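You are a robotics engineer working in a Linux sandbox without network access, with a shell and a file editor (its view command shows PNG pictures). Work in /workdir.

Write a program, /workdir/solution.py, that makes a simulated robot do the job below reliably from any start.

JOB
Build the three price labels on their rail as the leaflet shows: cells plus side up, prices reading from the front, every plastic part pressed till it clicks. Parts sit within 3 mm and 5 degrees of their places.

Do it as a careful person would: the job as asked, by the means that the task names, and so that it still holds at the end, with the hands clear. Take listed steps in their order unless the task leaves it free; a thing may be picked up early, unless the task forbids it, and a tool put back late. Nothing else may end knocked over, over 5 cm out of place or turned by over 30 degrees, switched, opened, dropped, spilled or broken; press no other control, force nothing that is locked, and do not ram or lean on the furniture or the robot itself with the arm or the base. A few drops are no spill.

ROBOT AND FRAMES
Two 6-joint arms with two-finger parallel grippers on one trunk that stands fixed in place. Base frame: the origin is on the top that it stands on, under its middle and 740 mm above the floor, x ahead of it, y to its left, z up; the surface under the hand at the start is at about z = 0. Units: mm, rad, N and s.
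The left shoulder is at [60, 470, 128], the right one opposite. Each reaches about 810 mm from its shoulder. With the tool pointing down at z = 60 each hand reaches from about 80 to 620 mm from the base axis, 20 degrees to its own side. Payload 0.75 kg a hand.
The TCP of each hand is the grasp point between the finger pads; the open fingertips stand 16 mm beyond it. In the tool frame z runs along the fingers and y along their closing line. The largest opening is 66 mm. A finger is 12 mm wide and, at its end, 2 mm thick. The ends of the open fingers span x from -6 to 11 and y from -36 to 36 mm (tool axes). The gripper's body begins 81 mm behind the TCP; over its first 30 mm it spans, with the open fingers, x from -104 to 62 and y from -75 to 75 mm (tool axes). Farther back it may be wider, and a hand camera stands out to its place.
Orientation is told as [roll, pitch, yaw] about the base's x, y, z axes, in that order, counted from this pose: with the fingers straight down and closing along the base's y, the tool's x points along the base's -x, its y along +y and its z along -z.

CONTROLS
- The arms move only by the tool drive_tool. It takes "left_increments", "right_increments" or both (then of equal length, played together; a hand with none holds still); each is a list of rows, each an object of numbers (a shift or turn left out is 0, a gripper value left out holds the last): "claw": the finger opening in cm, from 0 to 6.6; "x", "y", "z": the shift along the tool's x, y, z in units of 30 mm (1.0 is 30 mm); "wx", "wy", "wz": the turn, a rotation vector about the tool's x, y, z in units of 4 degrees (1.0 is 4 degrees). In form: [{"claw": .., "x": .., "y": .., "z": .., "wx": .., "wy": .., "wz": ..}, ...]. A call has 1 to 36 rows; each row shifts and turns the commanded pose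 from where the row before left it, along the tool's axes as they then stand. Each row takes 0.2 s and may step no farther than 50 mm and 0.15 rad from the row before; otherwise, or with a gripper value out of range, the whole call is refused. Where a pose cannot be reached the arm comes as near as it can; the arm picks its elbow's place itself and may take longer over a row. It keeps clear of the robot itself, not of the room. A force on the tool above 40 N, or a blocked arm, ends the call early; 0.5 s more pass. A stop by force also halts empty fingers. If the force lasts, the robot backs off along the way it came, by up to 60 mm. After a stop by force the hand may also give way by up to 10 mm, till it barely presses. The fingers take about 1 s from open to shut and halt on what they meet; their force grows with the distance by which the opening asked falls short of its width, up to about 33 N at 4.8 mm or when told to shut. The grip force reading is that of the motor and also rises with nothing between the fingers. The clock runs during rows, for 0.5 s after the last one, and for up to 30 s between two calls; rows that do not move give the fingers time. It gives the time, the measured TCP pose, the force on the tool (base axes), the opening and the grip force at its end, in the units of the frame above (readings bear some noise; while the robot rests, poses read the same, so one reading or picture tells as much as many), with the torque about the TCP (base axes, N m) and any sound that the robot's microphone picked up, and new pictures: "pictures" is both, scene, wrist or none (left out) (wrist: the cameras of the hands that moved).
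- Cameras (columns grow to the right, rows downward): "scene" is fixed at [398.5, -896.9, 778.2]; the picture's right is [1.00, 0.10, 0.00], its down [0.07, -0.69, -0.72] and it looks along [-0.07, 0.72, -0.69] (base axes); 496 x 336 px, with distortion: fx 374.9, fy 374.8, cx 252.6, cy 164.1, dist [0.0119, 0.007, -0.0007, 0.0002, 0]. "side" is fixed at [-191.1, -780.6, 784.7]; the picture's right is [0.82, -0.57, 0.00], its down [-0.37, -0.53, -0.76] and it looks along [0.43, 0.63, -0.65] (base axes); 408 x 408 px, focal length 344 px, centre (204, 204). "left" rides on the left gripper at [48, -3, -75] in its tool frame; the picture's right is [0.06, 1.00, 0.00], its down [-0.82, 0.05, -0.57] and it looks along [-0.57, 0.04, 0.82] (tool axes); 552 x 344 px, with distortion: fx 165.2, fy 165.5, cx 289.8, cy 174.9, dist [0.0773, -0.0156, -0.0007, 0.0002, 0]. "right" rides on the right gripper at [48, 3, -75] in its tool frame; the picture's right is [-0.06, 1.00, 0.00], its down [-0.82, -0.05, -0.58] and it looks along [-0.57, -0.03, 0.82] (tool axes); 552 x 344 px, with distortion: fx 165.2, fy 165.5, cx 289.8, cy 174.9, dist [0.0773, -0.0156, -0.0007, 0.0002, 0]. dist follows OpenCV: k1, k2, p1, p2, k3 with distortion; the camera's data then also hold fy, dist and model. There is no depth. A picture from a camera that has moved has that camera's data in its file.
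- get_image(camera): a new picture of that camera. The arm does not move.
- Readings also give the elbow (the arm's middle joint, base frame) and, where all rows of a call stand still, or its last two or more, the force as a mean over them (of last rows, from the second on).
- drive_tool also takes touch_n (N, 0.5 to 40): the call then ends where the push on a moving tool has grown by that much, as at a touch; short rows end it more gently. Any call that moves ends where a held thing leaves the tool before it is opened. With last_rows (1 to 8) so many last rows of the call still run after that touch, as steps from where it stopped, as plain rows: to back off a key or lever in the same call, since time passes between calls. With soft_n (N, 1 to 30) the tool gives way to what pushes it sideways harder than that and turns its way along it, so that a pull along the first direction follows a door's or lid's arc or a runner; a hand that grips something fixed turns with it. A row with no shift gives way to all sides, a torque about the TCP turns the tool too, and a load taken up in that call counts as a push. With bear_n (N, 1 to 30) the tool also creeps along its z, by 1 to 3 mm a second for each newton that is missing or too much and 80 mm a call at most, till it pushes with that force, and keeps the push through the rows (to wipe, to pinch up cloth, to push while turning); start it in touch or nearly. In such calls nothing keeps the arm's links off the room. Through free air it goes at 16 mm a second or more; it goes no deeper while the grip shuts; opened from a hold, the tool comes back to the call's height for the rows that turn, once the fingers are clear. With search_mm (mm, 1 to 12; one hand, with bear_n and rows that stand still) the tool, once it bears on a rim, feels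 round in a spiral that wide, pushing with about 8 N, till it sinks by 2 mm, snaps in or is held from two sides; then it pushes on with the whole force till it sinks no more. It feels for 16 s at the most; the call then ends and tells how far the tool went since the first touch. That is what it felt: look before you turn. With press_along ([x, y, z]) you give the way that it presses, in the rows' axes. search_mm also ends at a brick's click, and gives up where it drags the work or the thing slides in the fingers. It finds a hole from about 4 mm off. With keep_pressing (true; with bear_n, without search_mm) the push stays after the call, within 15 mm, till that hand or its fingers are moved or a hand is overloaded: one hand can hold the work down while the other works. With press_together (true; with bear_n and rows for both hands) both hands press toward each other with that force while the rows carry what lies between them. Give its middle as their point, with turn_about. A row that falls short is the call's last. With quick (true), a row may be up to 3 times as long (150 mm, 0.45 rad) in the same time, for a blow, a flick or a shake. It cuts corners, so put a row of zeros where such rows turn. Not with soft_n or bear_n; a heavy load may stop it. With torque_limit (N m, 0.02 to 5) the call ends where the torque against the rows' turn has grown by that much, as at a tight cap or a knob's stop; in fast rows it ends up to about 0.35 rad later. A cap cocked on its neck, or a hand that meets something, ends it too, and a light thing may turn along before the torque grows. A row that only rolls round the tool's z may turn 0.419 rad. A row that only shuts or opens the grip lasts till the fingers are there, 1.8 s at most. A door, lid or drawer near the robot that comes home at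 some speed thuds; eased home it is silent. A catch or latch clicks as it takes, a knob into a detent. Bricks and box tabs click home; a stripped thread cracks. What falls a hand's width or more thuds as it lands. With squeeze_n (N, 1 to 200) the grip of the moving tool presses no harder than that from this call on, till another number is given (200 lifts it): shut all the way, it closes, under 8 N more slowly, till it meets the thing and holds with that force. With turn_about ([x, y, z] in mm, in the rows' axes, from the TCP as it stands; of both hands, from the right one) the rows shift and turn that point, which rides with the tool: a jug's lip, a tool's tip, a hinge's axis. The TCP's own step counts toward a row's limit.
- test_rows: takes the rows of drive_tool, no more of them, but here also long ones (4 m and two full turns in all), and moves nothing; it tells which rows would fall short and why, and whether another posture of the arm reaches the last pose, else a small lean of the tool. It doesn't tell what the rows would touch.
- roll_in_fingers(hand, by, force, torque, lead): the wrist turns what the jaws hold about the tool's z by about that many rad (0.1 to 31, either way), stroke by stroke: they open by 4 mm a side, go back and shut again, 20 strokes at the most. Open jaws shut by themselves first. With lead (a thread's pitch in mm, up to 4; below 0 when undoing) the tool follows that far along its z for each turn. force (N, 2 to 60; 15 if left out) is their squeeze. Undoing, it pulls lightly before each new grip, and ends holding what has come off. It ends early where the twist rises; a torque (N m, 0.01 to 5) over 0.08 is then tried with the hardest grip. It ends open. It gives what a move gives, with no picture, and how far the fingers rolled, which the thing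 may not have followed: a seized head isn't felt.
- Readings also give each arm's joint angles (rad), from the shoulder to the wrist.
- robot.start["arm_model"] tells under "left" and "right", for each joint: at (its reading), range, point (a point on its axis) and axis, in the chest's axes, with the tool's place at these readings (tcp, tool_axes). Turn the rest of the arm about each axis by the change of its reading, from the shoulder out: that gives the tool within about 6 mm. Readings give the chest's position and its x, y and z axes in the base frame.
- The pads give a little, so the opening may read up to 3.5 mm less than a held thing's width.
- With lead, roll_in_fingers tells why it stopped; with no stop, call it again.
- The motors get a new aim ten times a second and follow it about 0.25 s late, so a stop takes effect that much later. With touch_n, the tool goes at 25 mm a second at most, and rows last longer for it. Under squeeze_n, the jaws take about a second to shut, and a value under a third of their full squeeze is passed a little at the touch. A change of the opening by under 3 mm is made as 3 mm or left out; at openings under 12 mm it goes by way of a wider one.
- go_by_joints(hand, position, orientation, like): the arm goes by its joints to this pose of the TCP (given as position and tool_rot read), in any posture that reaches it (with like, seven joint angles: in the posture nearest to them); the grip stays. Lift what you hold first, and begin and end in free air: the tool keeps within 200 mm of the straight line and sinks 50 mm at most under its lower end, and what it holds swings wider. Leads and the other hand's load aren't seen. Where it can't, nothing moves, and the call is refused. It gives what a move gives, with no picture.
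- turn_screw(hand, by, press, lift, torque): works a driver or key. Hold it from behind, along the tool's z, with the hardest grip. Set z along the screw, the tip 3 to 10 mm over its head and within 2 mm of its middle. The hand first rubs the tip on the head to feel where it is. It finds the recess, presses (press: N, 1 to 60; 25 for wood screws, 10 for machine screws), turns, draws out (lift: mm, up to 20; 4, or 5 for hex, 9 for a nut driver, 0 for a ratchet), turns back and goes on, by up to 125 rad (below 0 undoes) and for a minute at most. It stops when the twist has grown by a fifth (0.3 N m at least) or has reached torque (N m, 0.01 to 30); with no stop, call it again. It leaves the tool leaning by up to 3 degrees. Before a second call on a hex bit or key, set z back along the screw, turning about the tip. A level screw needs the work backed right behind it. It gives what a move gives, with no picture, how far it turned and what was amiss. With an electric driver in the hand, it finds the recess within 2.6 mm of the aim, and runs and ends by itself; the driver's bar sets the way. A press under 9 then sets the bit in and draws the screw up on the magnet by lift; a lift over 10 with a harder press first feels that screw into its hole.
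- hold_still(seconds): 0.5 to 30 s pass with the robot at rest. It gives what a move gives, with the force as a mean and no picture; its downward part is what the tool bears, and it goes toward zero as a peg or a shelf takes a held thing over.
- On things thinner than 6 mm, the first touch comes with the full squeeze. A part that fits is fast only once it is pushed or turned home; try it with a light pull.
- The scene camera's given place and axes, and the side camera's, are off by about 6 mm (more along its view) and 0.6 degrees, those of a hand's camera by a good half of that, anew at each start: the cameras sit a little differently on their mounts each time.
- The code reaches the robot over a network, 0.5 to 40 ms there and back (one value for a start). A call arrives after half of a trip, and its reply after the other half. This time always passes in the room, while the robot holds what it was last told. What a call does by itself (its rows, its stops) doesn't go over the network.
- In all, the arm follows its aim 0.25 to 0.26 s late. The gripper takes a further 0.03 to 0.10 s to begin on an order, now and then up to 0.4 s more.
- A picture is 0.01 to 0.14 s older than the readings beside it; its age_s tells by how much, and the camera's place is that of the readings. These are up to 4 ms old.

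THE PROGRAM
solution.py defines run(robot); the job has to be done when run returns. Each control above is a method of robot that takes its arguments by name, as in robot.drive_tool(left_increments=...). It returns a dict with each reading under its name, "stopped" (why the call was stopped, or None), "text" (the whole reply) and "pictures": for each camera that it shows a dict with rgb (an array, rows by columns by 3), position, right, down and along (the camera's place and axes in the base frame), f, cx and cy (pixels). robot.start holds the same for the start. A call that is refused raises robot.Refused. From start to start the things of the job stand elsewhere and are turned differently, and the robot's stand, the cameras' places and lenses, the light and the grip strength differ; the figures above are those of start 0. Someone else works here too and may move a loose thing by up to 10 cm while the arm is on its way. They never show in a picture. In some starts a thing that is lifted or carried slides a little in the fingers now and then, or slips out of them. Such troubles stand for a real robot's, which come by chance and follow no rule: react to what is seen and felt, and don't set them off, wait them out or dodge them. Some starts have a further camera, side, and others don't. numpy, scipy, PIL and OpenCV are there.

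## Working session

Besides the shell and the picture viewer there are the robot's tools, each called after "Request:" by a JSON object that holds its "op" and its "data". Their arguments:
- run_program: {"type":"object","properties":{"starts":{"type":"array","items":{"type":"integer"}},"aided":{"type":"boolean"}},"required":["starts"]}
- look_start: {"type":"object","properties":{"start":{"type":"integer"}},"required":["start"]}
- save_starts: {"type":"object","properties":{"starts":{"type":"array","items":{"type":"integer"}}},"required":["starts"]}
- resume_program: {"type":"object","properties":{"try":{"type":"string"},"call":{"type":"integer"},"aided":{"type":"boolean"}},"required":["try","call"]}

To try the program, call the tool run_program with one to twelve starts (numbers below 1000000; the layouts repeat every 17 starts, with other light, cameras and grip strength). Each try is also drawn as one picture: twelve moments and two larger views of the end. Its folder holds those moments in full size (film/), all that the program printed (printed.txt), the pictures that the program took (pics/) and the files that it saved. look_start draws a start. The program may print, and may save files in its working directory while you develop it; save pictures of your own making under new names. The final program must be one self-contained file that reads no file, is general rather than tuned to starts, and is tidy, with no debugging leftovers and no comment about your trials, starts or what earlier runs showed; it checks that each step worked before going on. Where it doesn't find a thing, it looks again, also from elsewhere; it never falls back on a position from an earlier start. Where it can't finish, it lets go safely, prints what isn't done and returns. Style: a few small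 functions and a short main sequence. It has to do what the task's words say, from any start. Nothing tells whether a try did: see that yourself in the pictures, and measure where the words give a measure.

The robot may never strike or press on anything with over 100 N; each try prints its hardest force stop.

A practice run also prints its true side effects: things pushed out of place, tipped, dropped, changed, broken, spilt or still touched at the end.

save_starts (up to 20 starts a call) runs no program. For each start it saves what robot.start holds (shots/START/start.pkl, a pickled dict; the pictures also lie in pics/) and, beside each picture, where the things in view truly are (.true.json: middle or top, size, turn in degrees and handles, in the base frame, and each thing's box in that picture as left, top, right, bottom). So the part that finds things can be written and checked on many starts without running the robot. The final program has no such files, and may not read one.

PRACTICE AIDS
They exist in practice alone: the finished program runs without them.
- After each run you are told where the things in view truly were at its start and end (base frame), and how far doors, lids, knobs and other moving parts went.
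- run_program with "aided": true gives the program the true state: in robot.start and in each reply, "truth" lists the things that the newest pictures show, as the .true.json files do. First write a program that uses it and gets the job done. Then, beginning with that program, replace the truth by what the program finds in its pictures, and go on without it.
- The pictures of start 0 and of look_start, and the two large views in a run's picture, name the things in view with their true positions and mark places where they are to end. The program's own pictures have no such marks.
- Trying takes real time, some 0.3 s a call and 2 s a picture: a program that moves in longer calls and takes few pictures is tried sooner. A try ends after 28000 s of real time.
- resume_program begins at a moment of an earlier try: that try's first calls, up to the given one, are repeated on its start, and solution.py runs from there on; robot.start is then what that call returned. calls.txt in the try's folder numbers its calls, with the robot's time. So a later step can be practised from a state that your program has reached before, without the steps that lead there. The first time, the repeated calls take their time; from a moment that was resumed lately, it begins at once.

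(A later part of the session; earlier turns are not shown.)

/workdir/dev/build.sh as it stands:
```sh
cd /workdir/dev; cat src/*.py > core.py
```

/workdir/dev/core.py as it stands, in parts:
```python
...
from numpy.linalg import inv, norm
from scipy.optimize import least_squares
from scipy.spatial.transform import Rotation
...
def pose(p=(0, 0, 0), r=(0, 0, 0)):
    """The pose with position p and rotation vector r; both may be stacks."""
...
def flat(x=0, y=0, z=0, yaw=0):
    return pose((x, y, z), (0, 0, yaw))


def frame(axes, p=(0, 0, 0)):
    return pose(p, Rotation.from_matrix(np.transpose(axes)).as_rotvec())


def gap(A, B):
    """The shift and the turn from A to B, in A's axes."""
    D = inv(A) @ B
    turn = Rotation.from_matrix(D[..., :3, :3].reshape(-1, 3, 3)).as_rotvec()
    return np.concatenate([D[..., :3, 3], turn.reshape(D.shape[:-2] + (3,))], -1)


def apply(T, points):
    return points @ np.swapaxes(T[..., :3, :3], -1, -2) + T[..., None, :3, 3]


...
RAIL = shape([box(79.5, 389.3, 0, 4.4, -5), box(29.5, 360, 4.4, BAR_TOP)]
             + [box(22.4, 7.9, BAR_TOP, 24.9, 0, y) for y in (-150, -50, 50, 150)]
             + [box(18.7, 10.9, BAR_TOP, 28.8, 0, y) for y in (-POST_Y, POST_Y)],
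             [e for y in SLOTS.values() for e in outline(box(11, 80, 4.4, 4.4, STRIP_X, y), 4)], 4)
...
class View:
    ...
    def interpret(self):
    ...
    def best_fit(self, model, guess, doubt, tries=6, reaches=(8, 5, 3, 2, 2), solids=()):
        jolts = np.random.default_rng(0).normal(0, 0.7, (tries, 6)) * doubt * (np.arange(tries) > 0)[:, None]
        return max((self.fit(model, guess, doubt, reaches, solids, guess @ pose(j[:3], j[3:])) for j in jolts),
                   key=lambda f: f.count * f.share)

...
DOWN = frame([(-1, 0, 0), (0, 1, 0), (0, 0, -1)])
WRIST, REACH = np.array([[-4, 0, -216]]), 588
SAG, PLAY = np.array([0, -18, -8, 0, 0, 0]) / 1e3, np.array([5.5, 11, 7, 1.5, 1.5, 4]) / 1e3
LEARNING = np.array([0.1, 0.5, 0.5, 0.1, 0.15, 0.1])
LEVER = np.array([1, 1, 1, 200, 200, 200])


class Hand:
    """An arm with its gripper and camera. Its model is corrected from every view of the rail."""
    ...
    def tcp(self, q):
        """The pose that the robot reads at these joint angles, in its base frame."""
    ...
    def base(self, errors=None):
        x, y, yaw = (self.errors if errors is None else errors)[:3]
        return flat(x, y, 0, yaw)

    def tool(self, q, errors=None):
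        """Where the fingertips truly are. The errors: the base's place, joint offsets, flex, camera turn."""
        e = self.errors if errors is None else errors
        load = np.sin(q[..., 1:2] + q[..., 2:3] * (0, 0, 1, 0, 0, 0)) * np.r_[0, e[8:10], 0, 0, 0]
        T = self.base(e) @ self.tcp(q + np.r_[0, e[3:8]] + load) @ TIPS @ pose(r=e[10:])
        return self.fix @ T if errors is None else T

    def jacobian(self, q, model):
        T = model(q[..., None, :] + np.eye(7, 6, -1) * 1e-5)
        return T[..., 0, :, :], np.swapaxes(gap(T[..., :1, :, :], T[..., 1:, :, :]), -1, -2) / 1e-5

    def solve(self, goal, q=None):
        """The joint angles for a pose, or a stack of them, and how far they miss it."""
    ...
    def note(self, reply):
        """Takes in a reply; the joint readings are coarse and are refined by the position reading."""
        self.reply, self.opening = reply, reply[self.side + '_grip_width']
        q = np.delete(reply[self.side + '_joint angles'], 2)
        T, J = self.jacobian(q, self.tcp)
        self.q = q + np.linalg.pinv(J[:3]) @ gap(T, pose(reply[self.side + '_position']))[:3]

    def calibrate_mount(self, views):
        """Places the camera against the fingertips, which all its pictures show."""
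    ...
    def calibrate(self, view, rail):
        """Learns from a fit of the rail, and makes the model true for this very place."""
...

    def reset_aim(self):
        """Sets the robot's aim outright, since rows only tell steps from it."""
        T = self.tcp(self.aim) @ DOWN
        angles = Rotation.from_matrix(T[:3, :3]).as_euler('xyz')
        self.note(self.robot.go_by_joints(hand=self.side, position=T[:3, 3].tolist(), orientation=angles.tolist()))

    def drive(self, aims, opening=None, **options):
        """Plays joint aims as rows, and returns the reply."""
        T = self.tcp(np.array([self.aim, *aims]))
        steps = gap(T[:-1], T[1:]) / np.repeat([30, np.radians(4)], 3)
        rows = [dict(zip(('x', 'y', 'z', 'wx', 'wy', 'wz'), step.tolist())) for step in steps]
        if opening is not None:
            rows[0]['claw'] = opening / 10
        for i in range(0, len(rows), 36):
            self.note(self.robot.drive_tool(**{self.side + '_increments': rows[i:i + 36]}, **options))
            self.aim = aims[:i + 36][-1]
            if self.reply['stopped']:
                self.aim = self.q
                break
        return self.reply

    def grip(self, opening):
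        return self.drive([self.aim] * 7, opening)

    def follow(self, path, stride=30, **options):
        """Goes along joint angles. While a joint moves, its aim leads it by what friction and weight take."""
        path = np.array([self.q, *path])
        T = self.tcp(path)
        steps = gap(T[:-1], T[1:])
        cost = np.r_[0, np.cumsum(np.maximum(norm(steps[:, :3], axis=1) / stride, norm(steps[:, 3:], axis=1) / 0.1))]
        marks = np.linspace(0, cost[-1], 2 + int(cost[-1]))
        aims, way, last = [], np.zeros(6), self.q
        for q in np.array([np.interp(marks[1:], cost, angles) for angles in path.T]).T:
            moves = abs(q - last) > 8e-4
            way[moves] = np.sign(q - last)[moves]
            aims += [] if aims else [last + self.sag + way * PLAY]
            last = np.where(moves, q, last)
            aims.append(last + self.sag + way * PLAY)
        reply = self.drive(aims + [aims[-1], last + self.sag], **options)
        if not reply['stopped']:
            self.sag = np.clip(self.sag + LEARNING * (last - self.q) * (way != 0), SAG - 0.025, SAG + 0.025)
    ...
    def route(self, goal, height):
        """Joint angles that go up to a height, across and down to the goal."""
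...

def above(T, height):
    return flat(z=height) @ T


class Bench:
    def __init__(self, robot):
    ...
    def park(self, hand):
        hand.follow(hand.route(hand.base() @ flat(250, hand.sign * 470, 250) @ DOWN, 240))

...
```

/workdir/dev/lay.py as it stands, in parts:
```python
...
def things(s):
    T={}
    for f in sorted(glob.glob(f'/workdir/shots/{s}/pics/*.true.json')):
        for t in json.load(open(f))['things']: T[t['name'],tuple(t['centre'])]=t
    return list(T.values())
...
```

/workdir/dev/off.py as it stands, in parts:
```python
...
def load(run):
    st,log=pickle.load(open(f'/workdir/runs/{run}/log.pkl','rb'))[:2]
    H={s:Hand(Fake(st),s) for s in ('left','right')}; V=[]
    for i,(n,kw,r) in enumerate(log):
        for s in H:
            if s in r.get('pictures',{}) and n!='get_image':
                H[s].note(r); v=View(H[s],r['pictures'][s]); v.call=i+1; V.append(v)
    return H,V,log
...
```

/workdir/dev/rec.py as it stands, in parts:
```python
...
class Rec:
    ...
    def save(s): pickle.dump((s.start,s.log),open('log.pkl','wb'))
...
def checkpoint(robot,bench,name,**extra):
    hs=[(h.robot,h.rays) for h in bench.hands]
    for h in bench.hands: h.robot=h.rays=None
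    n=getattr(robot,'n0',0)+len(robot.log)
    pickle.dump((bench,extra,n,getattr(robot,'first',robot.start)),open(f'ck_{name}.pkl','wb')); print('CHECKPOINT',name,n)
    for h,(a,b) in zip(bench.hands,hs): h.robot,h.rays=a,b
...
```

Request:
{"op": "resume_program", "data": {"try": "014_start0", "call": 61}}

```text
start 0: the program crashed; ended at 145 s after 30 calls; force stops 0; side effects: prices back blue is still touched; picture: runs/017_start0/film.png
truly, at the start (base frame, mm): coin cell middle [250.0, 18.0, 19.0], turned -94.0 degrees; coin cell middle [247.0, -38.0, 19.0], turned -69.0 degrees; coin cell middle [243.0, -94.0, 19.0], turned -69.0 degrees; coin cell middle [240.0, -150.0, 19.0], turned -44.0 degrees; coin cell middle [236.0, -206.0, 19.0], turned -44.0 degrees; coin cell middle [233.0, -262.0, 19.0], turned -19.0 degrees; blue label back middle [129.0, 102.0, 9.0], turned -127.0 degrees; blue price display middle [547.0, -460.0, 6.0], turned -169.0 degrees; pink label back middle [452.0, 68.0, 9.0], turned 15.0 degrees; pink price display middle [462.0, -181.0, 6.0], turned -144.0 degrees; orange label back middle [259.0, 148.0, 9.0], turned 112.0 degrees; orange price display middle [293.0, -373.0, 6.0], turned 179.0 degrees; black end cap middle [433.0, 222.0, 9.0], turned 145.0 degrees; black end cap middle [438.0, -302.0, 9.0], turned -175.0 degrees; cell holder middle [241.0, -122.0, 8.0], turned -94.0 degrees; price rail leaflet middle [630.0, -122.0, 133.0], turned -90.0 degrees
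truly, at the end (base frame, mm): coin cell middle [250.0, 18.0, 19.0], turned -94.0 degrees; coin cell middle [247.0, -38.0, 19.0], turned -69.0 degrees; coin cell middle [243.0, -94.0, 19.0], turned -69.0 degrees; coin cell middle [240.0, -150.0, 19.0], turned -44.0 degrees; coin cell middle [236.0, -206.0, 19.0], turned -44.0 degrees; coin cell middle [233.0, -262.0, 19.0], turned -19.0 degrees; blue label back middle [330.0, -10.0, 24.0], turned -90.0 degrees; blue price display middle [547.0, -460.0, 6.0], turned -169.0 degrees; pink label back middle [452.0, 68.0, 9.0], turned 15.0 degrees; pink price display middle [462.0, -181.0, 6.0], turned -144.0 degrees; orange label back middle [259.0, 148.0, 9.0], turned 112.0 degrees; orange price display middle [293.0, -373.0, 6.0], turned 179.0 degrees; black end cap middle [433.0, 222.0, 9.0], turned 145.0 degrees; black end cap middle [438.0, -302.0, 9.0], turned -175.0 degrees; cell holder middle [241.0, -122.0, 8.0], turned -94.0 degrees; price rail leaflet middle [630.0, -122.0, 133.0], turned -90.0 degrees
 [0.0, 1.1, 29.7] [-0.66 50.54 23.37  5.01  7.26  2.89] 127.7
30 [ 0.17  1.03  0.3  -0.11  0.05  0.06] [-1.9, 2.1, 32.3] [-0.55 60.54 29.24  5.24  7.19  2.91] 129.0
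(0, -1) [ 0.2   1.03  0.29 -0.08 -0.06  0.12] [-2.5, 2.1, 31.7] [-9.81 60.08 30.07  3.16  6.3   2.91] 130.3
(0, 1) [ 0.2   1.03  0.29 -0.08 -0.06  0.12] [0.8, 1.9, 32.5] [10.19 60.08 30.07  3.16  6.3   2.91] 131.6
(1, -1) [ 0.21  1.02  0.29 -0.11 -0.08  0.13] [-0.4, 1.2, 29.7] [ 0.2  49.49 31.18  3.15  5.15  2.91] 133.0
(1, 1) [ 0.17  1.11  0.3  -0.17  0.02  0.05] [-1.8, 3.8, 35.7] [-0.63 68.95 32.23  5.22  4.51  2.91] 134.3
(2, -1) [ 0.18  1.01  0.3  -0.18 -0.01  0.07] [-4.4, 6.2, 30.5] [-0.44 59.05 22.03  4.94  4.27  2.91] 135.6
(2, 1) [ 0.17  1.01  0.3  -0.19  0.01  0.06] [0.7, -2.9, 34.8] [-0.55 59.05 42.04  5.25  4.28  2.91] 136.9
(3, -1) [ 0.14  0.99  0.22 -0.28  0.13  0.09] [-4.9, 7.1, 29.3] [ -1.5   58.65  32.49 -12.08   3.91   0.91] 138.2
(3, 1) [ 0.28  0.91  0.06 -0.1  -0.28  0.23] [-2.1, 4.5, 31.3] [ 1.45 58.29 32.69 19.89  3.27  2.91] 139.5
(4, -1) [ 0.26  1.02 -0.03 -0.1  -0.25  0.21] [0.0, -0.5, 37.5] [  1.14  58.01  32.88   0.49 -16.4    2.91] 140.9
(4, 1) [ 0.16  0.91 -0.03 -0.11 -0.25  0.22] [-0.3, 0.9, 26.4] [ 1.36 58.06 32.8   0.57 23.5   2.91] 142.2
(5, -1) [ 0.17  1.02 -0.04 -0.09 -0.28  0.18] [1.3, -2.3, 34.4] [  1.51  57.72  33.41  -0.09   3.29 -16.09] 143.5
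(5, 1) [ 0.16  1.01 -0.13 -0.12 -0.2   0.3 ] [1.7, -3.2, 35.4] [ 0.97 57.78 32.99  1.43  3.82 20.91] 144.8
Traceback (most recent call last):
  File "solution.py", line 7, in run
    try: main(R)
         ~~~~^^^
  File "solution.py", line 35, in main
    h.drive([h.q+h.sag]*2); st('relax'); h.grip(66); st('open')
    ~~~~~~~^^^^^^^^^^^^^^^
  File "/workdir/dev/core.py", line 433, in drive
    self.note(self.robot.drive_tool(**{self.side + '_increments': rows[i:i + 36]}, **options))
              ~~~~~~~~~~~~~~~~~~~~~^^^^^^^^^^^^^^^^^^^^^^^^^^^^^^^^^^^^^^^^^^^^^^^^^^^^^^^^^^
  File "/workdir/dev/rec.py", line 9, in g
    r=f(**kw); s.log.append((name,kw,r))
Refused: row 1 steps farther than a row can; nothing moved
```

```bash
cd /workdir; head -16 runs/017_start0/printed.txt | cut -c1-200; python - <<'EOF'
import pickle,numpy as np
np.set_printoptions(precision=2,suppress=True,linewidth=200)
D=pickle.load(open('runs/017_start0/D.pkl','rb'))
for j in range(6):
    A=np.c_[D[:,j],np.ones(len(D))]; x=np.linalg.lstsq(A,D[:,6+j],rcond=None)[0]; print(j,x/1e3,-x[1]/x[0]*1000,np.std(A@x-D[:,6+j])/x[0]*1000)
EOF
```

```text
start [-0.09 -0.76  9.71 -0.25  0.19  0.07] [-1.4, 3.5, -1.6] [ -0.59 -24.9   -9.3    4.01  -3.82  -1.5 ] 110.5
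0 [-0.2  -0.43  9.81 -0.16  0.24  0.07] [-3.1, 5.0, -0.5] [ -0.69 -19.6   -9.49   5.47  -5.02  -2.63] 111.4
1 [-0.41 -0.21  9.91 -0.1   0.27  0.07] [-4.6, 6.5, -0.2] [ -0.57 -17.01  -8.88   6.79  -6.13  -3.67] 112.3
2 [-1.27  1.97  9.5   0.41  0.55  0.04] [1.2, -1.5, 1.3] [ -1.06 -15.18  -8.61   8.14   3.77  -4.83] 113.3
3 [ 0.11  1.72  9.66  0.33  0.18 -0.31] [1.7, -2.2, 1.2] [ -1.13 -12.47  -7.98   3.62   5.49   1.5 ] 114.3
4 [ 0.29 -0.56  8.7  -0.23  0.13 -0.34] [-0.5, 1.7, 1.0] [ -0.99  -9.94 -10.93   4.54   3.42   5.81] 115.2
5 [ 0.2   0.08  8.   -0.1   0.19 -0.13] [-1.4, 0.8, 0.9] [ -1.34  -8.19 -11.46   4.39   4.38   5.99] 116.1
6 [-0.01  0.39  7.   -0.05  0.22 -0.13] [0.4, 0.1, 1.7] [ -1.3   -6.96 -12.05   3.67   6.54   7.73] 117.0
7 [ 0.3  -1.16  5.3  -0.46 -0.12  0.16] [-3.2, 6.6, 1.1] [  0.29  -8.23 -10.67   1.23   0.     6.43] 118.0
8 [ 0.29 -1.43  3.92 -0.68 -0.13  0.11] [-3.8, 7.4, 1.3] [-0.18 -9.07 -8.73  4.12 -6.39  4.35] 118.9
9 [ 0.28  0.69  2.3  -0.28 -0.04  0.07] [-1.6, 4.2, 2.5] [-1.27 -9.49 -8.25  3.57 -2.28  2.76] 119.8
6 [ 0.32  0.99  1.99 -0.27 -0.15  0.11] [-3.5, 3.4, 6.5] [-0.71 -1.61  3.7   2.06 -4.1   2.79] 121.1
10 [-0.14  0.94  1.5  -0.1   0.07  0.09] [-1.1, 1.8, 13.0] [-0.6  11.67  1.79  4.28  4.87  2.81] 122.4
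14 [-0.    1.05  1.38 -0.06 -0.05  0.14] [-0.6, 0.8, 16.4] [ 0.03 20.99  8.57  2.35  4.1   2.83] 123.7
18 [ 0.    0.95  1.28 -0.06 -0.04  0.14] [0.7, -1.8, 20.7] [ 0.22 31.37 13.4   2.59  4.76  2.85] 125.0
   #76 drive_tool heard: snap
0 [57.72  0.04] -0.663177698219258 3.776344895650491
1 [242.72   3.46] -14.264031976279432 4.848816209208907
2 [234.14   1.87] -7.995575061925596 5.05931426131558
3 [33.31 -0.16] 4.689438379617825 3.4681263891907865
4 [50.05 -0.52] 10.330702225810846 11.60217433319702
5 [18.65 -0.04] 2.292067684322239 4.959906081184693
```

```bash
cd /workdir
cat > solution.py <<'EOF'
import sys
sys.path.insert(0,'/workdir/dev')
from core import *
from rec import *
import time
def run(robot):
    B=Bench(robot); h=B.hands[0]
    h.reset_aim(); B.park(h); B.hands[1].reset_aim(); B.park(B.hands[1])
    def test(T):
        path=h.route(T,200)[3::4]
        P=h.tcp(np.array([h.aim,*(path+h.sag)]))
        steps=gap(P[:-1],P[1:])/np.repeat([30,np.radians(4)],3)
        return robot.test_rows(left_increments=[dict(zip(('x','y','z','wx','wy','wz'),s.tolist())) for s in steps])
    t=time.time()
    print(test(flat(200,200,3)@DOWN)); print(time.time()-t)
    print(test(flat(37,84,3)@DOWN))
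    print(test(flat(150,470,3,3)@DOWN))
    ok=lambda r: r['text']
    good=None
    for name,c,d in (('pole',(0,0),(0.6,0.8)),('base',(60,470),(1,0)),('base side',(60,470),(0,-1))):
        for yaw in (0,0.785,1.57,2.355,3.0,-1.57):
            a=np.arctan2(d[1],d[0])+yaw
            lo,hi=50,250
            good=good or test(flat(200,200,3)@DOWN)['text']
            for _ in range(5):
                m=(lo+hi)/2; r=test(flat(c[0]+d[0]*m,c[1]+d[1]*m,3,a)@DOWN)
                if 'short' in r['text'] and r['text'][:40]!=good[:40]: lo=m; why=r['text']
                else: hi=m
            print(name,yaw,hi,why[:150])
EOF
```

```text
(no output)
```

Request:
{"op": "run_program", "data": {"starts": [0]}}

```text
start 0: the program ran to its end; ended at 11 s after 98 calls; force stops 0; side effects: none; picture: runs/018_start0/film.png
truly, at the start (base frame, mm): coin cell middle [250.0, 18.0, 19.0], turned -94.0 degrees; coin cell middle [247.0, -38.0, 19.0], turned -69.0 degrees; coin cell middle [243.0, -94.0, 19.0], turned -69.0 degrees; coin cell middle [240.0, -150.0, 19.0], turned -44.0 degrees; coin cell middle [236.0, -206.0, 19.0], turned -44.0 degrees; coin cell middle [233.0, -262.0, 19.0], turned -19.0 degrees; blue label back middle [129.0, 102.0, 9.0], turned -127.0 degrees; blue price display middle [547.0, -460.0, 6.0], turned -169.0 degrees; pink label back middle [452.0, 68.0, 9.0], turned 15.0 degrees; pink price display middle [462.0, -181.0, 6.0], turned -144.0 degrees; orange label back middle [259.0, 148.0, 9.0], turned 112.0 degrees; orange price display middle [293.0, -373.0, 6.0], turned 179.0 degrees; black end cap middle [433.0, 222.0, 9.0], turned 145.0 degrees; black end cap middle [438.0, -302.0, 9.0], turned -175.0 degrees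; cell holder middle [241.0, -122.0, 8.0], turned -94.0 degrees; price rail leaflet middle [630.0, -122.0, 133.0], turned -90.0 degrees
truly, at the end (base frame, mm): coin cell middle [250.0, 18.0, 19.0], turned -94.0 degrees; coin cell middle [247.0, -38.0, 19.0], turned -69.0 degrees; coin cell middle [243.0, -94.0, 19.0], turned -69.0 degrees; coin cell middle [240.0, -150.0, 19.0], turned -44.0 degrees; coin cell middle [236.0, -206.0, 19.0], turned -44.0 degrees; coin cell middle [233.0, -262.0, 19.0], turned -19.0 degrees; blue label back middle [129.0, 102.0, 9.0], turned -127.0 degrees; blue price display middle [547.0, -460.0, 6.0], turned -169.0 degrees; pink label back middle [452.0, 68.0, 9.0], turned 15.0 degrees; pink price display middle [462.0, -181.0, 6.0], turned -144.0 degrees; orange label back middle [259.0, 148.0, 9.0], turned 112.0 degrees; orange price display middle [293.0, -373.0, 6.0], turned 179.0 degrees; black end cap middle [433.0, 222.0, 9.0], turned 145.0 degrees; black end cap middle [438.0, -302.0, 9.0], turned -175.0 degrees; purple spout cap middle [285.0, 435.0, 7.0], turned -90.0 degrees; yellow spout cap middle [285.0, 525.0, 7.0], turned -90.0 degrees
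 row 10 (row 10: the arm would meet the robot's body; short by 5.0 mm and 0.0 rad; no clear posture reaches the last pose f
pole 3.0 131.25 left hand would fall short: row 10 (row 10: the arm would meet the robot's body; short by 24.0 mm and 0.0 rad; no clear posture reaches the last pose 
pole -1.57 112.5 left hand would fall short: row 10 (row 10: the arm would meet the robot's body; short by 4.0 mm and 0.0 rad; no clear posture reaches the last pose f
base 0 131.25 left hand would fall short: row 10 (row 10: the arm would meet the robot's body; short by 23.0 mm and 0.0 rad; no clear posture reaches the last pose 
base 0.785 168.75 left hand would fall short: row 10 (row 10: the arm would meet the robot's body; short by 23.0 mm and 0.0 rad; no clear posture reaches the last pose 
base 1.57 168.75 left hand would fall short: row 10 (row 10: the arm would meet the robot's body; short by 37.0 mm and 0.0 rad; no clear posture reaches the last pose 
base 2.355 175.0 left hand would fall short: row 10 (row 10: the arm would meet the robot's body; short by 13.0 mm and 0.0 rad; no clear posture reaches the last pose 
base 3.0 162.5 left hand would fall short: row 10 (row 10: the arm would meet the robot's body; short by 4.0 mm and 0.0 rad; no clear posture reaches the last pose f
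base -1.57 168.75 left hand would fall short: row 10 (row 10: the arm would meet the robot's body; short by 36.0 mm and 0.0 rad; no clear posture reaches the last pose 
base side 0 131.25 left hand would fall short: row 10 (row 10: the arm would meet the robot's body; short by 23.0 mm and 0.0 rad; no clear posture reaches the last pose 
base side 0.785 156.25 left hand would fall short: row 10 (row 10: the arm would meet the robot's body; short by 22.0 mm and 0.0 rad; no clear posture reaches the last pose 
base side 1.57 168.75 left hand would fall short: row 10 (row 10: the arm would meet the robot's body; short by 36.0 mm and 0.0 rad; no clear posture reaches the last pose 
base side 2.355 175.0 left hand would fall short: row 10 (row 10: the arm would meet the robot's body; short by 23.0 mm and 0.0 rad; no clear posture reaches the last pose 
base side 3.0 156.25 left hand would fall short: row 10 (row 10: the arm would meet the robot's body; short by 6.0 mm and 0.0 rad; no clear posture reaches the last pose f
base side -1.57 168.75 left hand would fall short: row 10 (row 10: the arm would meet the robot's body; short by 37.0 mm and 0.0 rad; no clear posture reaches the last pose
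```

```bash
cd /workdir; head -11 runs/018_start0/printed.txt | cut -c1-700; python - <<'EOF'
import sys; sys.path.insert(0,'dev')
from lay import *
for s in range(17):
    T=things(s); o=[]
    for t in T:
        if any(k in t['name'] for k in('label','display','end cap')):
            x,y=t['centre'][:2]; d=min(np.hypot(x-60,y-470),np.hypot(x-60,y+470)); p=np.hypot(x,y)
            if d<200 or d>560 or p<170: o.append('%s(%d,%d,%d) sh%d pole%d'%(t['name'].split()[0][:2]+t['name'].split()[-1][:1],x,y,t['yaw'],d,p))
    print(s,[t['centre'][:2] for t in T if 'holder' in t['name']],o)
EOF
```

```text
{'stopped': None, 'text': 'every row is in reach', 'every row is in reach': '', 'pictures': {}}
0.07319378852844238
{'stopped': None, 'text': "left hand would fall short: row 10 (row 10: the arm would meet the robot's body; short by 39.0 mm and 0.0 rad; no clear posture reaches the last pose from here)", 'left hand would fall short': "row 10 (row 10: the arm would meet the robot's body; short by 39.0 mm and 0.0 rad; no clear posture reaches the last pose from here)", 'pictures': {}}
{'stopped': None, 'text': "left hand would fall short: row 10 (row 10: the arm would meet the robot's body; short by 81.0 mm and 0.0 rad; no clear posture reaches the last pose from here)", 'left hand would fall short': "row 10 (row 10: the arm would meet the robot's body; short by 81.0 mm and 0.0 rad; no clear posture reaches the last pose from here)", 'pictures': {}}
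pole 0 87.5 left hand would fall short: row 10 (row 10: the arm would meet the robot's body; short by 5.0 mm and 0.0 rad; no clear posture reaches the last pose f
pole 0.785 206.25 left hand would fall short: row 9, 10 (row 9: joint 6 at its end (1 is at the shoulder); short by 5.0 mm and 0.017 rad; no clear posture reaches the l
pole 1.57 112.5 left hand would fall short: row 10 (row 10: the arm would meet the robot's body; short by 7.0 mm and 0.0 rad; no clear posture reaches the last pose f
pole 2.355 106.25 left hand would fall short: row 10 (row 10: the arm would meet the robot's body; short by 5.0 mm and 0.0 rad; no clear posture reaches the last pose f
pole 3.0 131.25 left hand would fall short: row 10 (row 10: the arm would meet the robot's body; short by 24.0 mm and 0.0 rad; no clear posture reaches the last pose 
pole -1.57 112.5 left hand would fall short: row 10 (row 10: the arm would meet the robot's body; short by 4.0 mm and 0.0 rad; no clear posture reaches the last pose f
base 0 131.25 left hand would fall short: row 10 (row 10: the arm would meet the robot's body; short by 23.0 mm and 0.0 rad; no clear posture reaches the last pose 
0 [[241.0, -122.0]] ['blb(129,102,-127) sh374 pole164', 'pib(452,68,15) sh561 pole457']
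1 [[200.0, -32.0]] ['blb(435,27,-2) sh580 pole435']
2 [] ['pid(236,-508,-105) sh180 pole560', 'orb(122,28,92) sh446 pole125']
3 [[167.0, -112.0]] ['pid(69,-304,-134) sh166 pole311', 'orb(157,299,20) sh196 pole337']
4 [[234.0, 42.0]] ['pib(146,330,86) sh164 pole360', 'orb(452,55,-112) sh570 pole455', 'blc(599,-205,172) sh600 pole633']
5 [[130.0, 22.0]] ['blc(221,-385,160) sh182 pole443']
6 [[261.0, -62.0]] ['pid(230,-420,-114) sh177 pole478', 'ord(442,31,-88) sh581 pole443', 'blc(184,466,172) sh124 pole501', 'blc(76,-80,-175) sh390 pole110']
7 [[196.0, -98.0]] ['ord(180,-578,-150) sh161 pole605', 'blc(223,-391,173) sh181 pole450']
8 [[255.0, -152.0]] ['pid(124,-317,133) sh165 pole340']
9 [[186.0, -117.0]] ['pid(85,-308,92) sh163 pole319']
10 [[216.0, -95.0]] ['blc(409,-18,-36) sh571 pole409']
11 [[154.0, -113.0]] ['bld(146,-631,159) sh182 pole647', 'blc(37,84,63) sh386 pole91']
12 [[129.0, -66.0]] ['blc(186,-514,-37) sh133 pole546']
13 [[178.0, -18.0]] []
14 [[254.0, 64.0]] ['pid(217,-441,114) sh159 pole491']
15 [[179.0, -31.0]] ['pib(439,1,-157) sh602 pole439', 'blc(66,128,-74) sh342 pole144']
16 [[203.0, 43.0]] ['blc(71,-86,133) sh384 pole111']
```

```bash
cd /workdir
python - <<'EOF'
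import re
p='/workdir/dev/src/c_hand.py'; s=open(p).read()
s=s.replace('''LEARNING = np.array([0.1, 0.5, 0.5, 0.1, 0.15, 0.1])
LEVER = np.array([1, 1, 1, 200, 200, 200])
''','''LEARNING, STIFFNESS = np.array([0.1, 0.5, 0.5, 0.1, 0.15, 0.1]), np.array([43, 265, 227, 50, 40, 10]) * 1e3
LEVER, SIDEWAYS = np.array([1, 1, 1, 200, 200, 200]), [0, 1, 5]


class Trouble(Exception):
    """A step did not work."""
''')
a=s.index('    def reset_aim(self):')
s=s[:a]+'''    def reset_aim(self):
        """Sets the robot's aim outright, since rows only tell steps from it."""
        self.aim = self.q + self.sag
        T = self.tcp(self.aim) @ DOWN
        angles = Rotation.from_matrix(T[:3, :3]).as_euler('xyz')
        self.note(self.robot.go_by_joints(hand=self.side, position=T[:3, 3].tolist(), orientation=angles.tolist(),
                                          like=self.reply[self.side + '_joint angles']))

    def rows(self, aims):
        T = self.tcp(np.array([self.aim, *aims]))
        steps = gap(T[:-1], T[1:]) / np.repeat([30, np.radians(4)], 3)
        return [dict(zip(('x', 'y', 'z', 'wx', 'wy', 'wz'), step.tolist())) for step in steps]

    def can_follow(self, path):
        return 'short' not in self.robot.test_rows(**{self.side + '_increments': self.rows(path + self.sag)})['text']

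    def drive(self, aims, claw=None, **options):
        """Plays joint aims as rows, and returns the reply."""
        for i in range(0, len(aims), 36):
            rows = [row if claw is None else dict(row, claw=claw) for row in self.rows(aims[i:i + 36])]
            self.note(self.robot.drive_tool(**{self.side + '_increments': rows}, **options))
            self.aim = aims[i:i + 36][-1]
            if self.reply['stopped']:
                why = self.reply['stopped']
                self.reset_aim()
                raise Trouble(why)
        return self.reply

    def grip(self, shut):
        self.drive([self.aim] * 7, 0 if shut else 6.6)

    def follow(self, path, stride=30):
        """Goes along joint angles. While a joint moves, its aim leads it by what friction and weight take."""
        path = np.array([self.q, *path])
        T = self.tcp(path)
        steps = gap(T[:-1], T[1:])
        cost = np.r_[0, np.cumsum(np.maximum(norm(steps[:, :3], axis=1) / stride, norm(steps[:, 3:], axis=1) / 0.1))]
        marks = np.linspace(0, cost[-1], 2 + int(cost[-1]))
        aims, way, last = [], np.zeros(6), self.q
        for q in np.array([np.interp(marks[1:], cost, angles) for angles in path.T]).T:
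            moves = abs(q - last) > 8e-4
            way[moves] = np.sign(q - last)[moves]
            aims += [] if aims else [last + self.sag + way * PLAY]
            last = np.where(moves, q, last)
            aims.append(last + self.sag + way * PLAY)
        self.drive(aims + [aims[-1], last + self.sag])
        self.sag = np.clip(self.sag + LEARNING * (last - self.q) * (way != 0), SAG - 0.025, SAG + 0.025)

    def straight(self, goal, stride=10):
        here = self.here()
        step = gap(here, goal) * np.linspace(0, 1, 9)[1:, None]
        self.follow(self.solve(here @ pose(step[:, :3], step[:, 3:]), np.tile(self.q, (8, 1)))[0], stride)

    def rise(self, height):
        self.straight(self.in_reach(above(self.here(), height)))

    def error(self, goal):
        """What is left to go and how each joint moves the tool, both in the rail's axes."""
        T, J = self.jacobian(self.q, self.tool)
        to_world = np.kron(np.eye(2), T[:3, :3])
        return to_world @ gap(T, goal), to_world @ J

    def settle(self, goal, within=0.8):
        """Goes to a pose close by. The last bit is left to the wrist, whose joints stick least."""
        for _ in range(12):
            miss, J = self.error(goal)
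            if norm(miss[:2]) > 2.5 or abs(miss[2]) > 1 or norm(miss[3:5]) > 0.02:
                self.straight(goal)
            elif norm(miss[:2]) > within or abs(miss[5]) > 0.008:
                turn = np.r_[0, 0, 0, np.linalg.solve(J[SIDEWAYS, 3:], miss[SIDEWAYS])]
                aim = self.q + turn + self.sag
                self.drive([aim + (0, 0, 0, 0, 0, 0.008), aim + PLAY * np.clip(turn / 0.003, -1, 1)])
            else:
                return
        if norm(self.error(goal)[0][:3]) > 3:
            raise Trouble('something is in the way')

    def lower(self, goal, within):
        """Feels its way down: the shoulder bears down lightly while the wrist steers."""
        for _ in range(24):
            miss, J = self.error(goal)
            if -miss[2] < within:
                return True
            step, moving = 1.5 / -J[2, 1], self.q[1] + self.sag[1] + PLAY[1]
            aim = self.aim + np.r_[0, 0, 0, np.linalg.solve(J[SIDEWAYS, 3:], (miss - J[:, 1] * step)[SIDEWAYS]) / 2]
            aim[1] = np.clip(aim[1] + step, moving - 0.005, moving - 4 * J[2, 1] / STIFFNESS[1])
            self.drive([aim] * 2)
        return False

    def press(self, most):
        """Presses straight down, ever harder, till there is a click."""
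        start, give = self.aim, -self.error(self.here())[1][2] / STIFFNESS
        for force in range(3, most, 3):
            reply = self.drive([start + give * force] * 3)
            if 'heard' in reply or norm(reply[self.side + '_force']) > 34:
                return 'snap' in reply.get('heard', '')
        return False

    def relax(self):
        self.drive(np.linspace(self.aim, self.q + self.sag, 5)[1:])

    def in_reach(self, T):
        """The poses drawn toward the shoulder as far as the arm's length demands."""
        arm = self.arm(T)
        most = np.sqrt(REACH ** 2 - arm[..., 2:] ** 2)
        return pose(arm * (1, 1, 0) * np.minimum(0, most / norm(arm[..., :2], axis=-1, keepdims=True) - 1)) @ T

    def arm(self, T):
        """The way from the shoulder to the wrist."""
        return apply(T, WRIST)[..., 0, :] - apply(self.base(), self.shoulder[None])[0]

    def route(self, goal, height=0, bulge=0):
        """Poses that go up to a height, across in a bow and down to the goal, and joint angles close to them."""
        t = np.r_[np.zeros(3), np.linspace(0, 1, 24), np.ones(3)][:, None]
        q = self.q + t * (self.solve(goal)[0] - self.q)
        T = self.tool(q)
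        spin = np.diff(np.unwrap(np.arctan2(T[:, 1, 1], T[:, 0, 1]))).sum()
        lean = gap(T[0], flat(yaw=-spin) @ goal)[3:]
        T[:, :3, :3] = (pose(r=t * (0, 0, spin)) @ T[0] @ pose(r=t * lean))[:, :3, :3]
        low = T[[0, -1], 2, 3]
        T[:, 2, 3] = np.interp(np.arange(30), (0, 3, 26, 29), (low[0], *np.maximum(low, height), low[1]))
        out = self.arm(T)[:, :2]
        T[:, :2, 3] += bulge * np.sin(np.pi * t) * out / norm(out, axis=1, keepdims=True)
        return np.array([T[0], *self.in_reach(T[1:-1]), goal]), q
'''
open(p,'w').write(s)
p='/workdir/dev/src/a_geo.py'; s=open(p).read()
s=s.replace('''def frame(axes''','''def above(T, height):
    return flat(z=height) @ T


def frame(axes''')
s=s.replace("from scipy.optimize","from scipy import ndimage\nfrom scipy.optimize")
open(p,'w').write(s)
EOF
python - <<'EOF'
import pickle
st,log=pickle.load(open('/workdir/runs/017_start0/log.pkl','rb'))
for n,kw,r in log:
    if 'snap' in r['text']: print({k:v for k,v in r.items() if not k.startswith(('left','right','chest','text'))})
EOF
cat > dev/src/d_bench.py <<'EOF'


# ---------------------------------------------------------------- the table

SURVEY = ((330, 450, -0.25, 0), (300, 450, 0.1, 0), (220, 450, 0.35, 0),
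          (190, 170, 0.25, -0.2), (260, 120, 0, -0.3), (360, 140, -0.3, -0.2))
RAIL_DOUBT = np.array([2, 2, 2, 0.008, 0.008, 0.008])


class Bench:
    def __init__(self, robot):
        self.hands = [Hand(robot, side) for side in ('left', 'right')]
        self.placed = []

    def go(self, hand, goal, height):
        hand.fix = np.eye(4)
        hand.follow(hand.solve(*hand.route(goal, height))[0])

    def park(self, hand):
        self.go(hand, hand.base() @ flat(250, hand.sign * 470, 250) @ DOWN, 240)

    def look(self, hand, solids=()):
        view = hand.look()
        rail = view.best_fit(RAIL, np.eye(4), RAIL_DOUBT, 3, solids=[*self.placed, *solids])
        if rail.count > 120 and rail.share > 0.6:
            hand.calibrate(view, rail)
        view.railfit = rail
        return view

    def survey(self, hand):
        views = []
        for x, y, pitch, roll in SURVEY:
            self.go(hand, hand.base() @ pose((x, hand.sign * y, 250), (hand.sign * roll, pitch, 0)) @ DOWN, 240)
            views.append(hand.look())
        print('mount', hand.calibrate_mount(views))
        for view in views:
            view.interpret()
            rough = view.rail()
            if rough is not None:
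                rail = view.best_fit(RAIL, rough, (6, 6, 12, 0.04, 0.04, 0.02), 10, (12, 8, 5, 3, 2, 2))
                print(' rail', rail.share, rail.count)
                if rail.share > 0.6:
                    hand.calibrate(view, rail)
                    hand.fix = np.eye(4)
        if hand.sightings:
            for y, yaw in ((80, 0), (120, -1.5)):
                self.go(hand, hand.in_reach(flat(-20, hand.sign * y, 100, hand.sign * yaw) @ DOWN), 100)
                views.append(self.look(hand))
                print(' near', views[-1].railfit.share, views[-1].railfit.count, gap(np.eye(4), views[-1].railfit.pose))
        self.park(hand)
        return views
EOF
sh dev/build.sh
cat > solution.py <<'EOF'
import sys
sys.path.insert(0,'/workdir/dev')
from core import *
from rec import *
def run(robot):
    R=Rec(robot)
    try: main(R)
    finally: R.save()
def main(robot):
    B=Bench(robot)
    for h in B.hands: h.reset_aim(); B.park(h)
    V=[]
    for h in B.hands: V+=B.survey(h); print(h.errors[:3],h.errors[3:]*57.3)
    checkpoint(robot,B,'survey',views=V)
EOF
```

```text
{'stopped': None, 'time_s': 126.4, 'heard': 'snap', 'pictures': {}}
```

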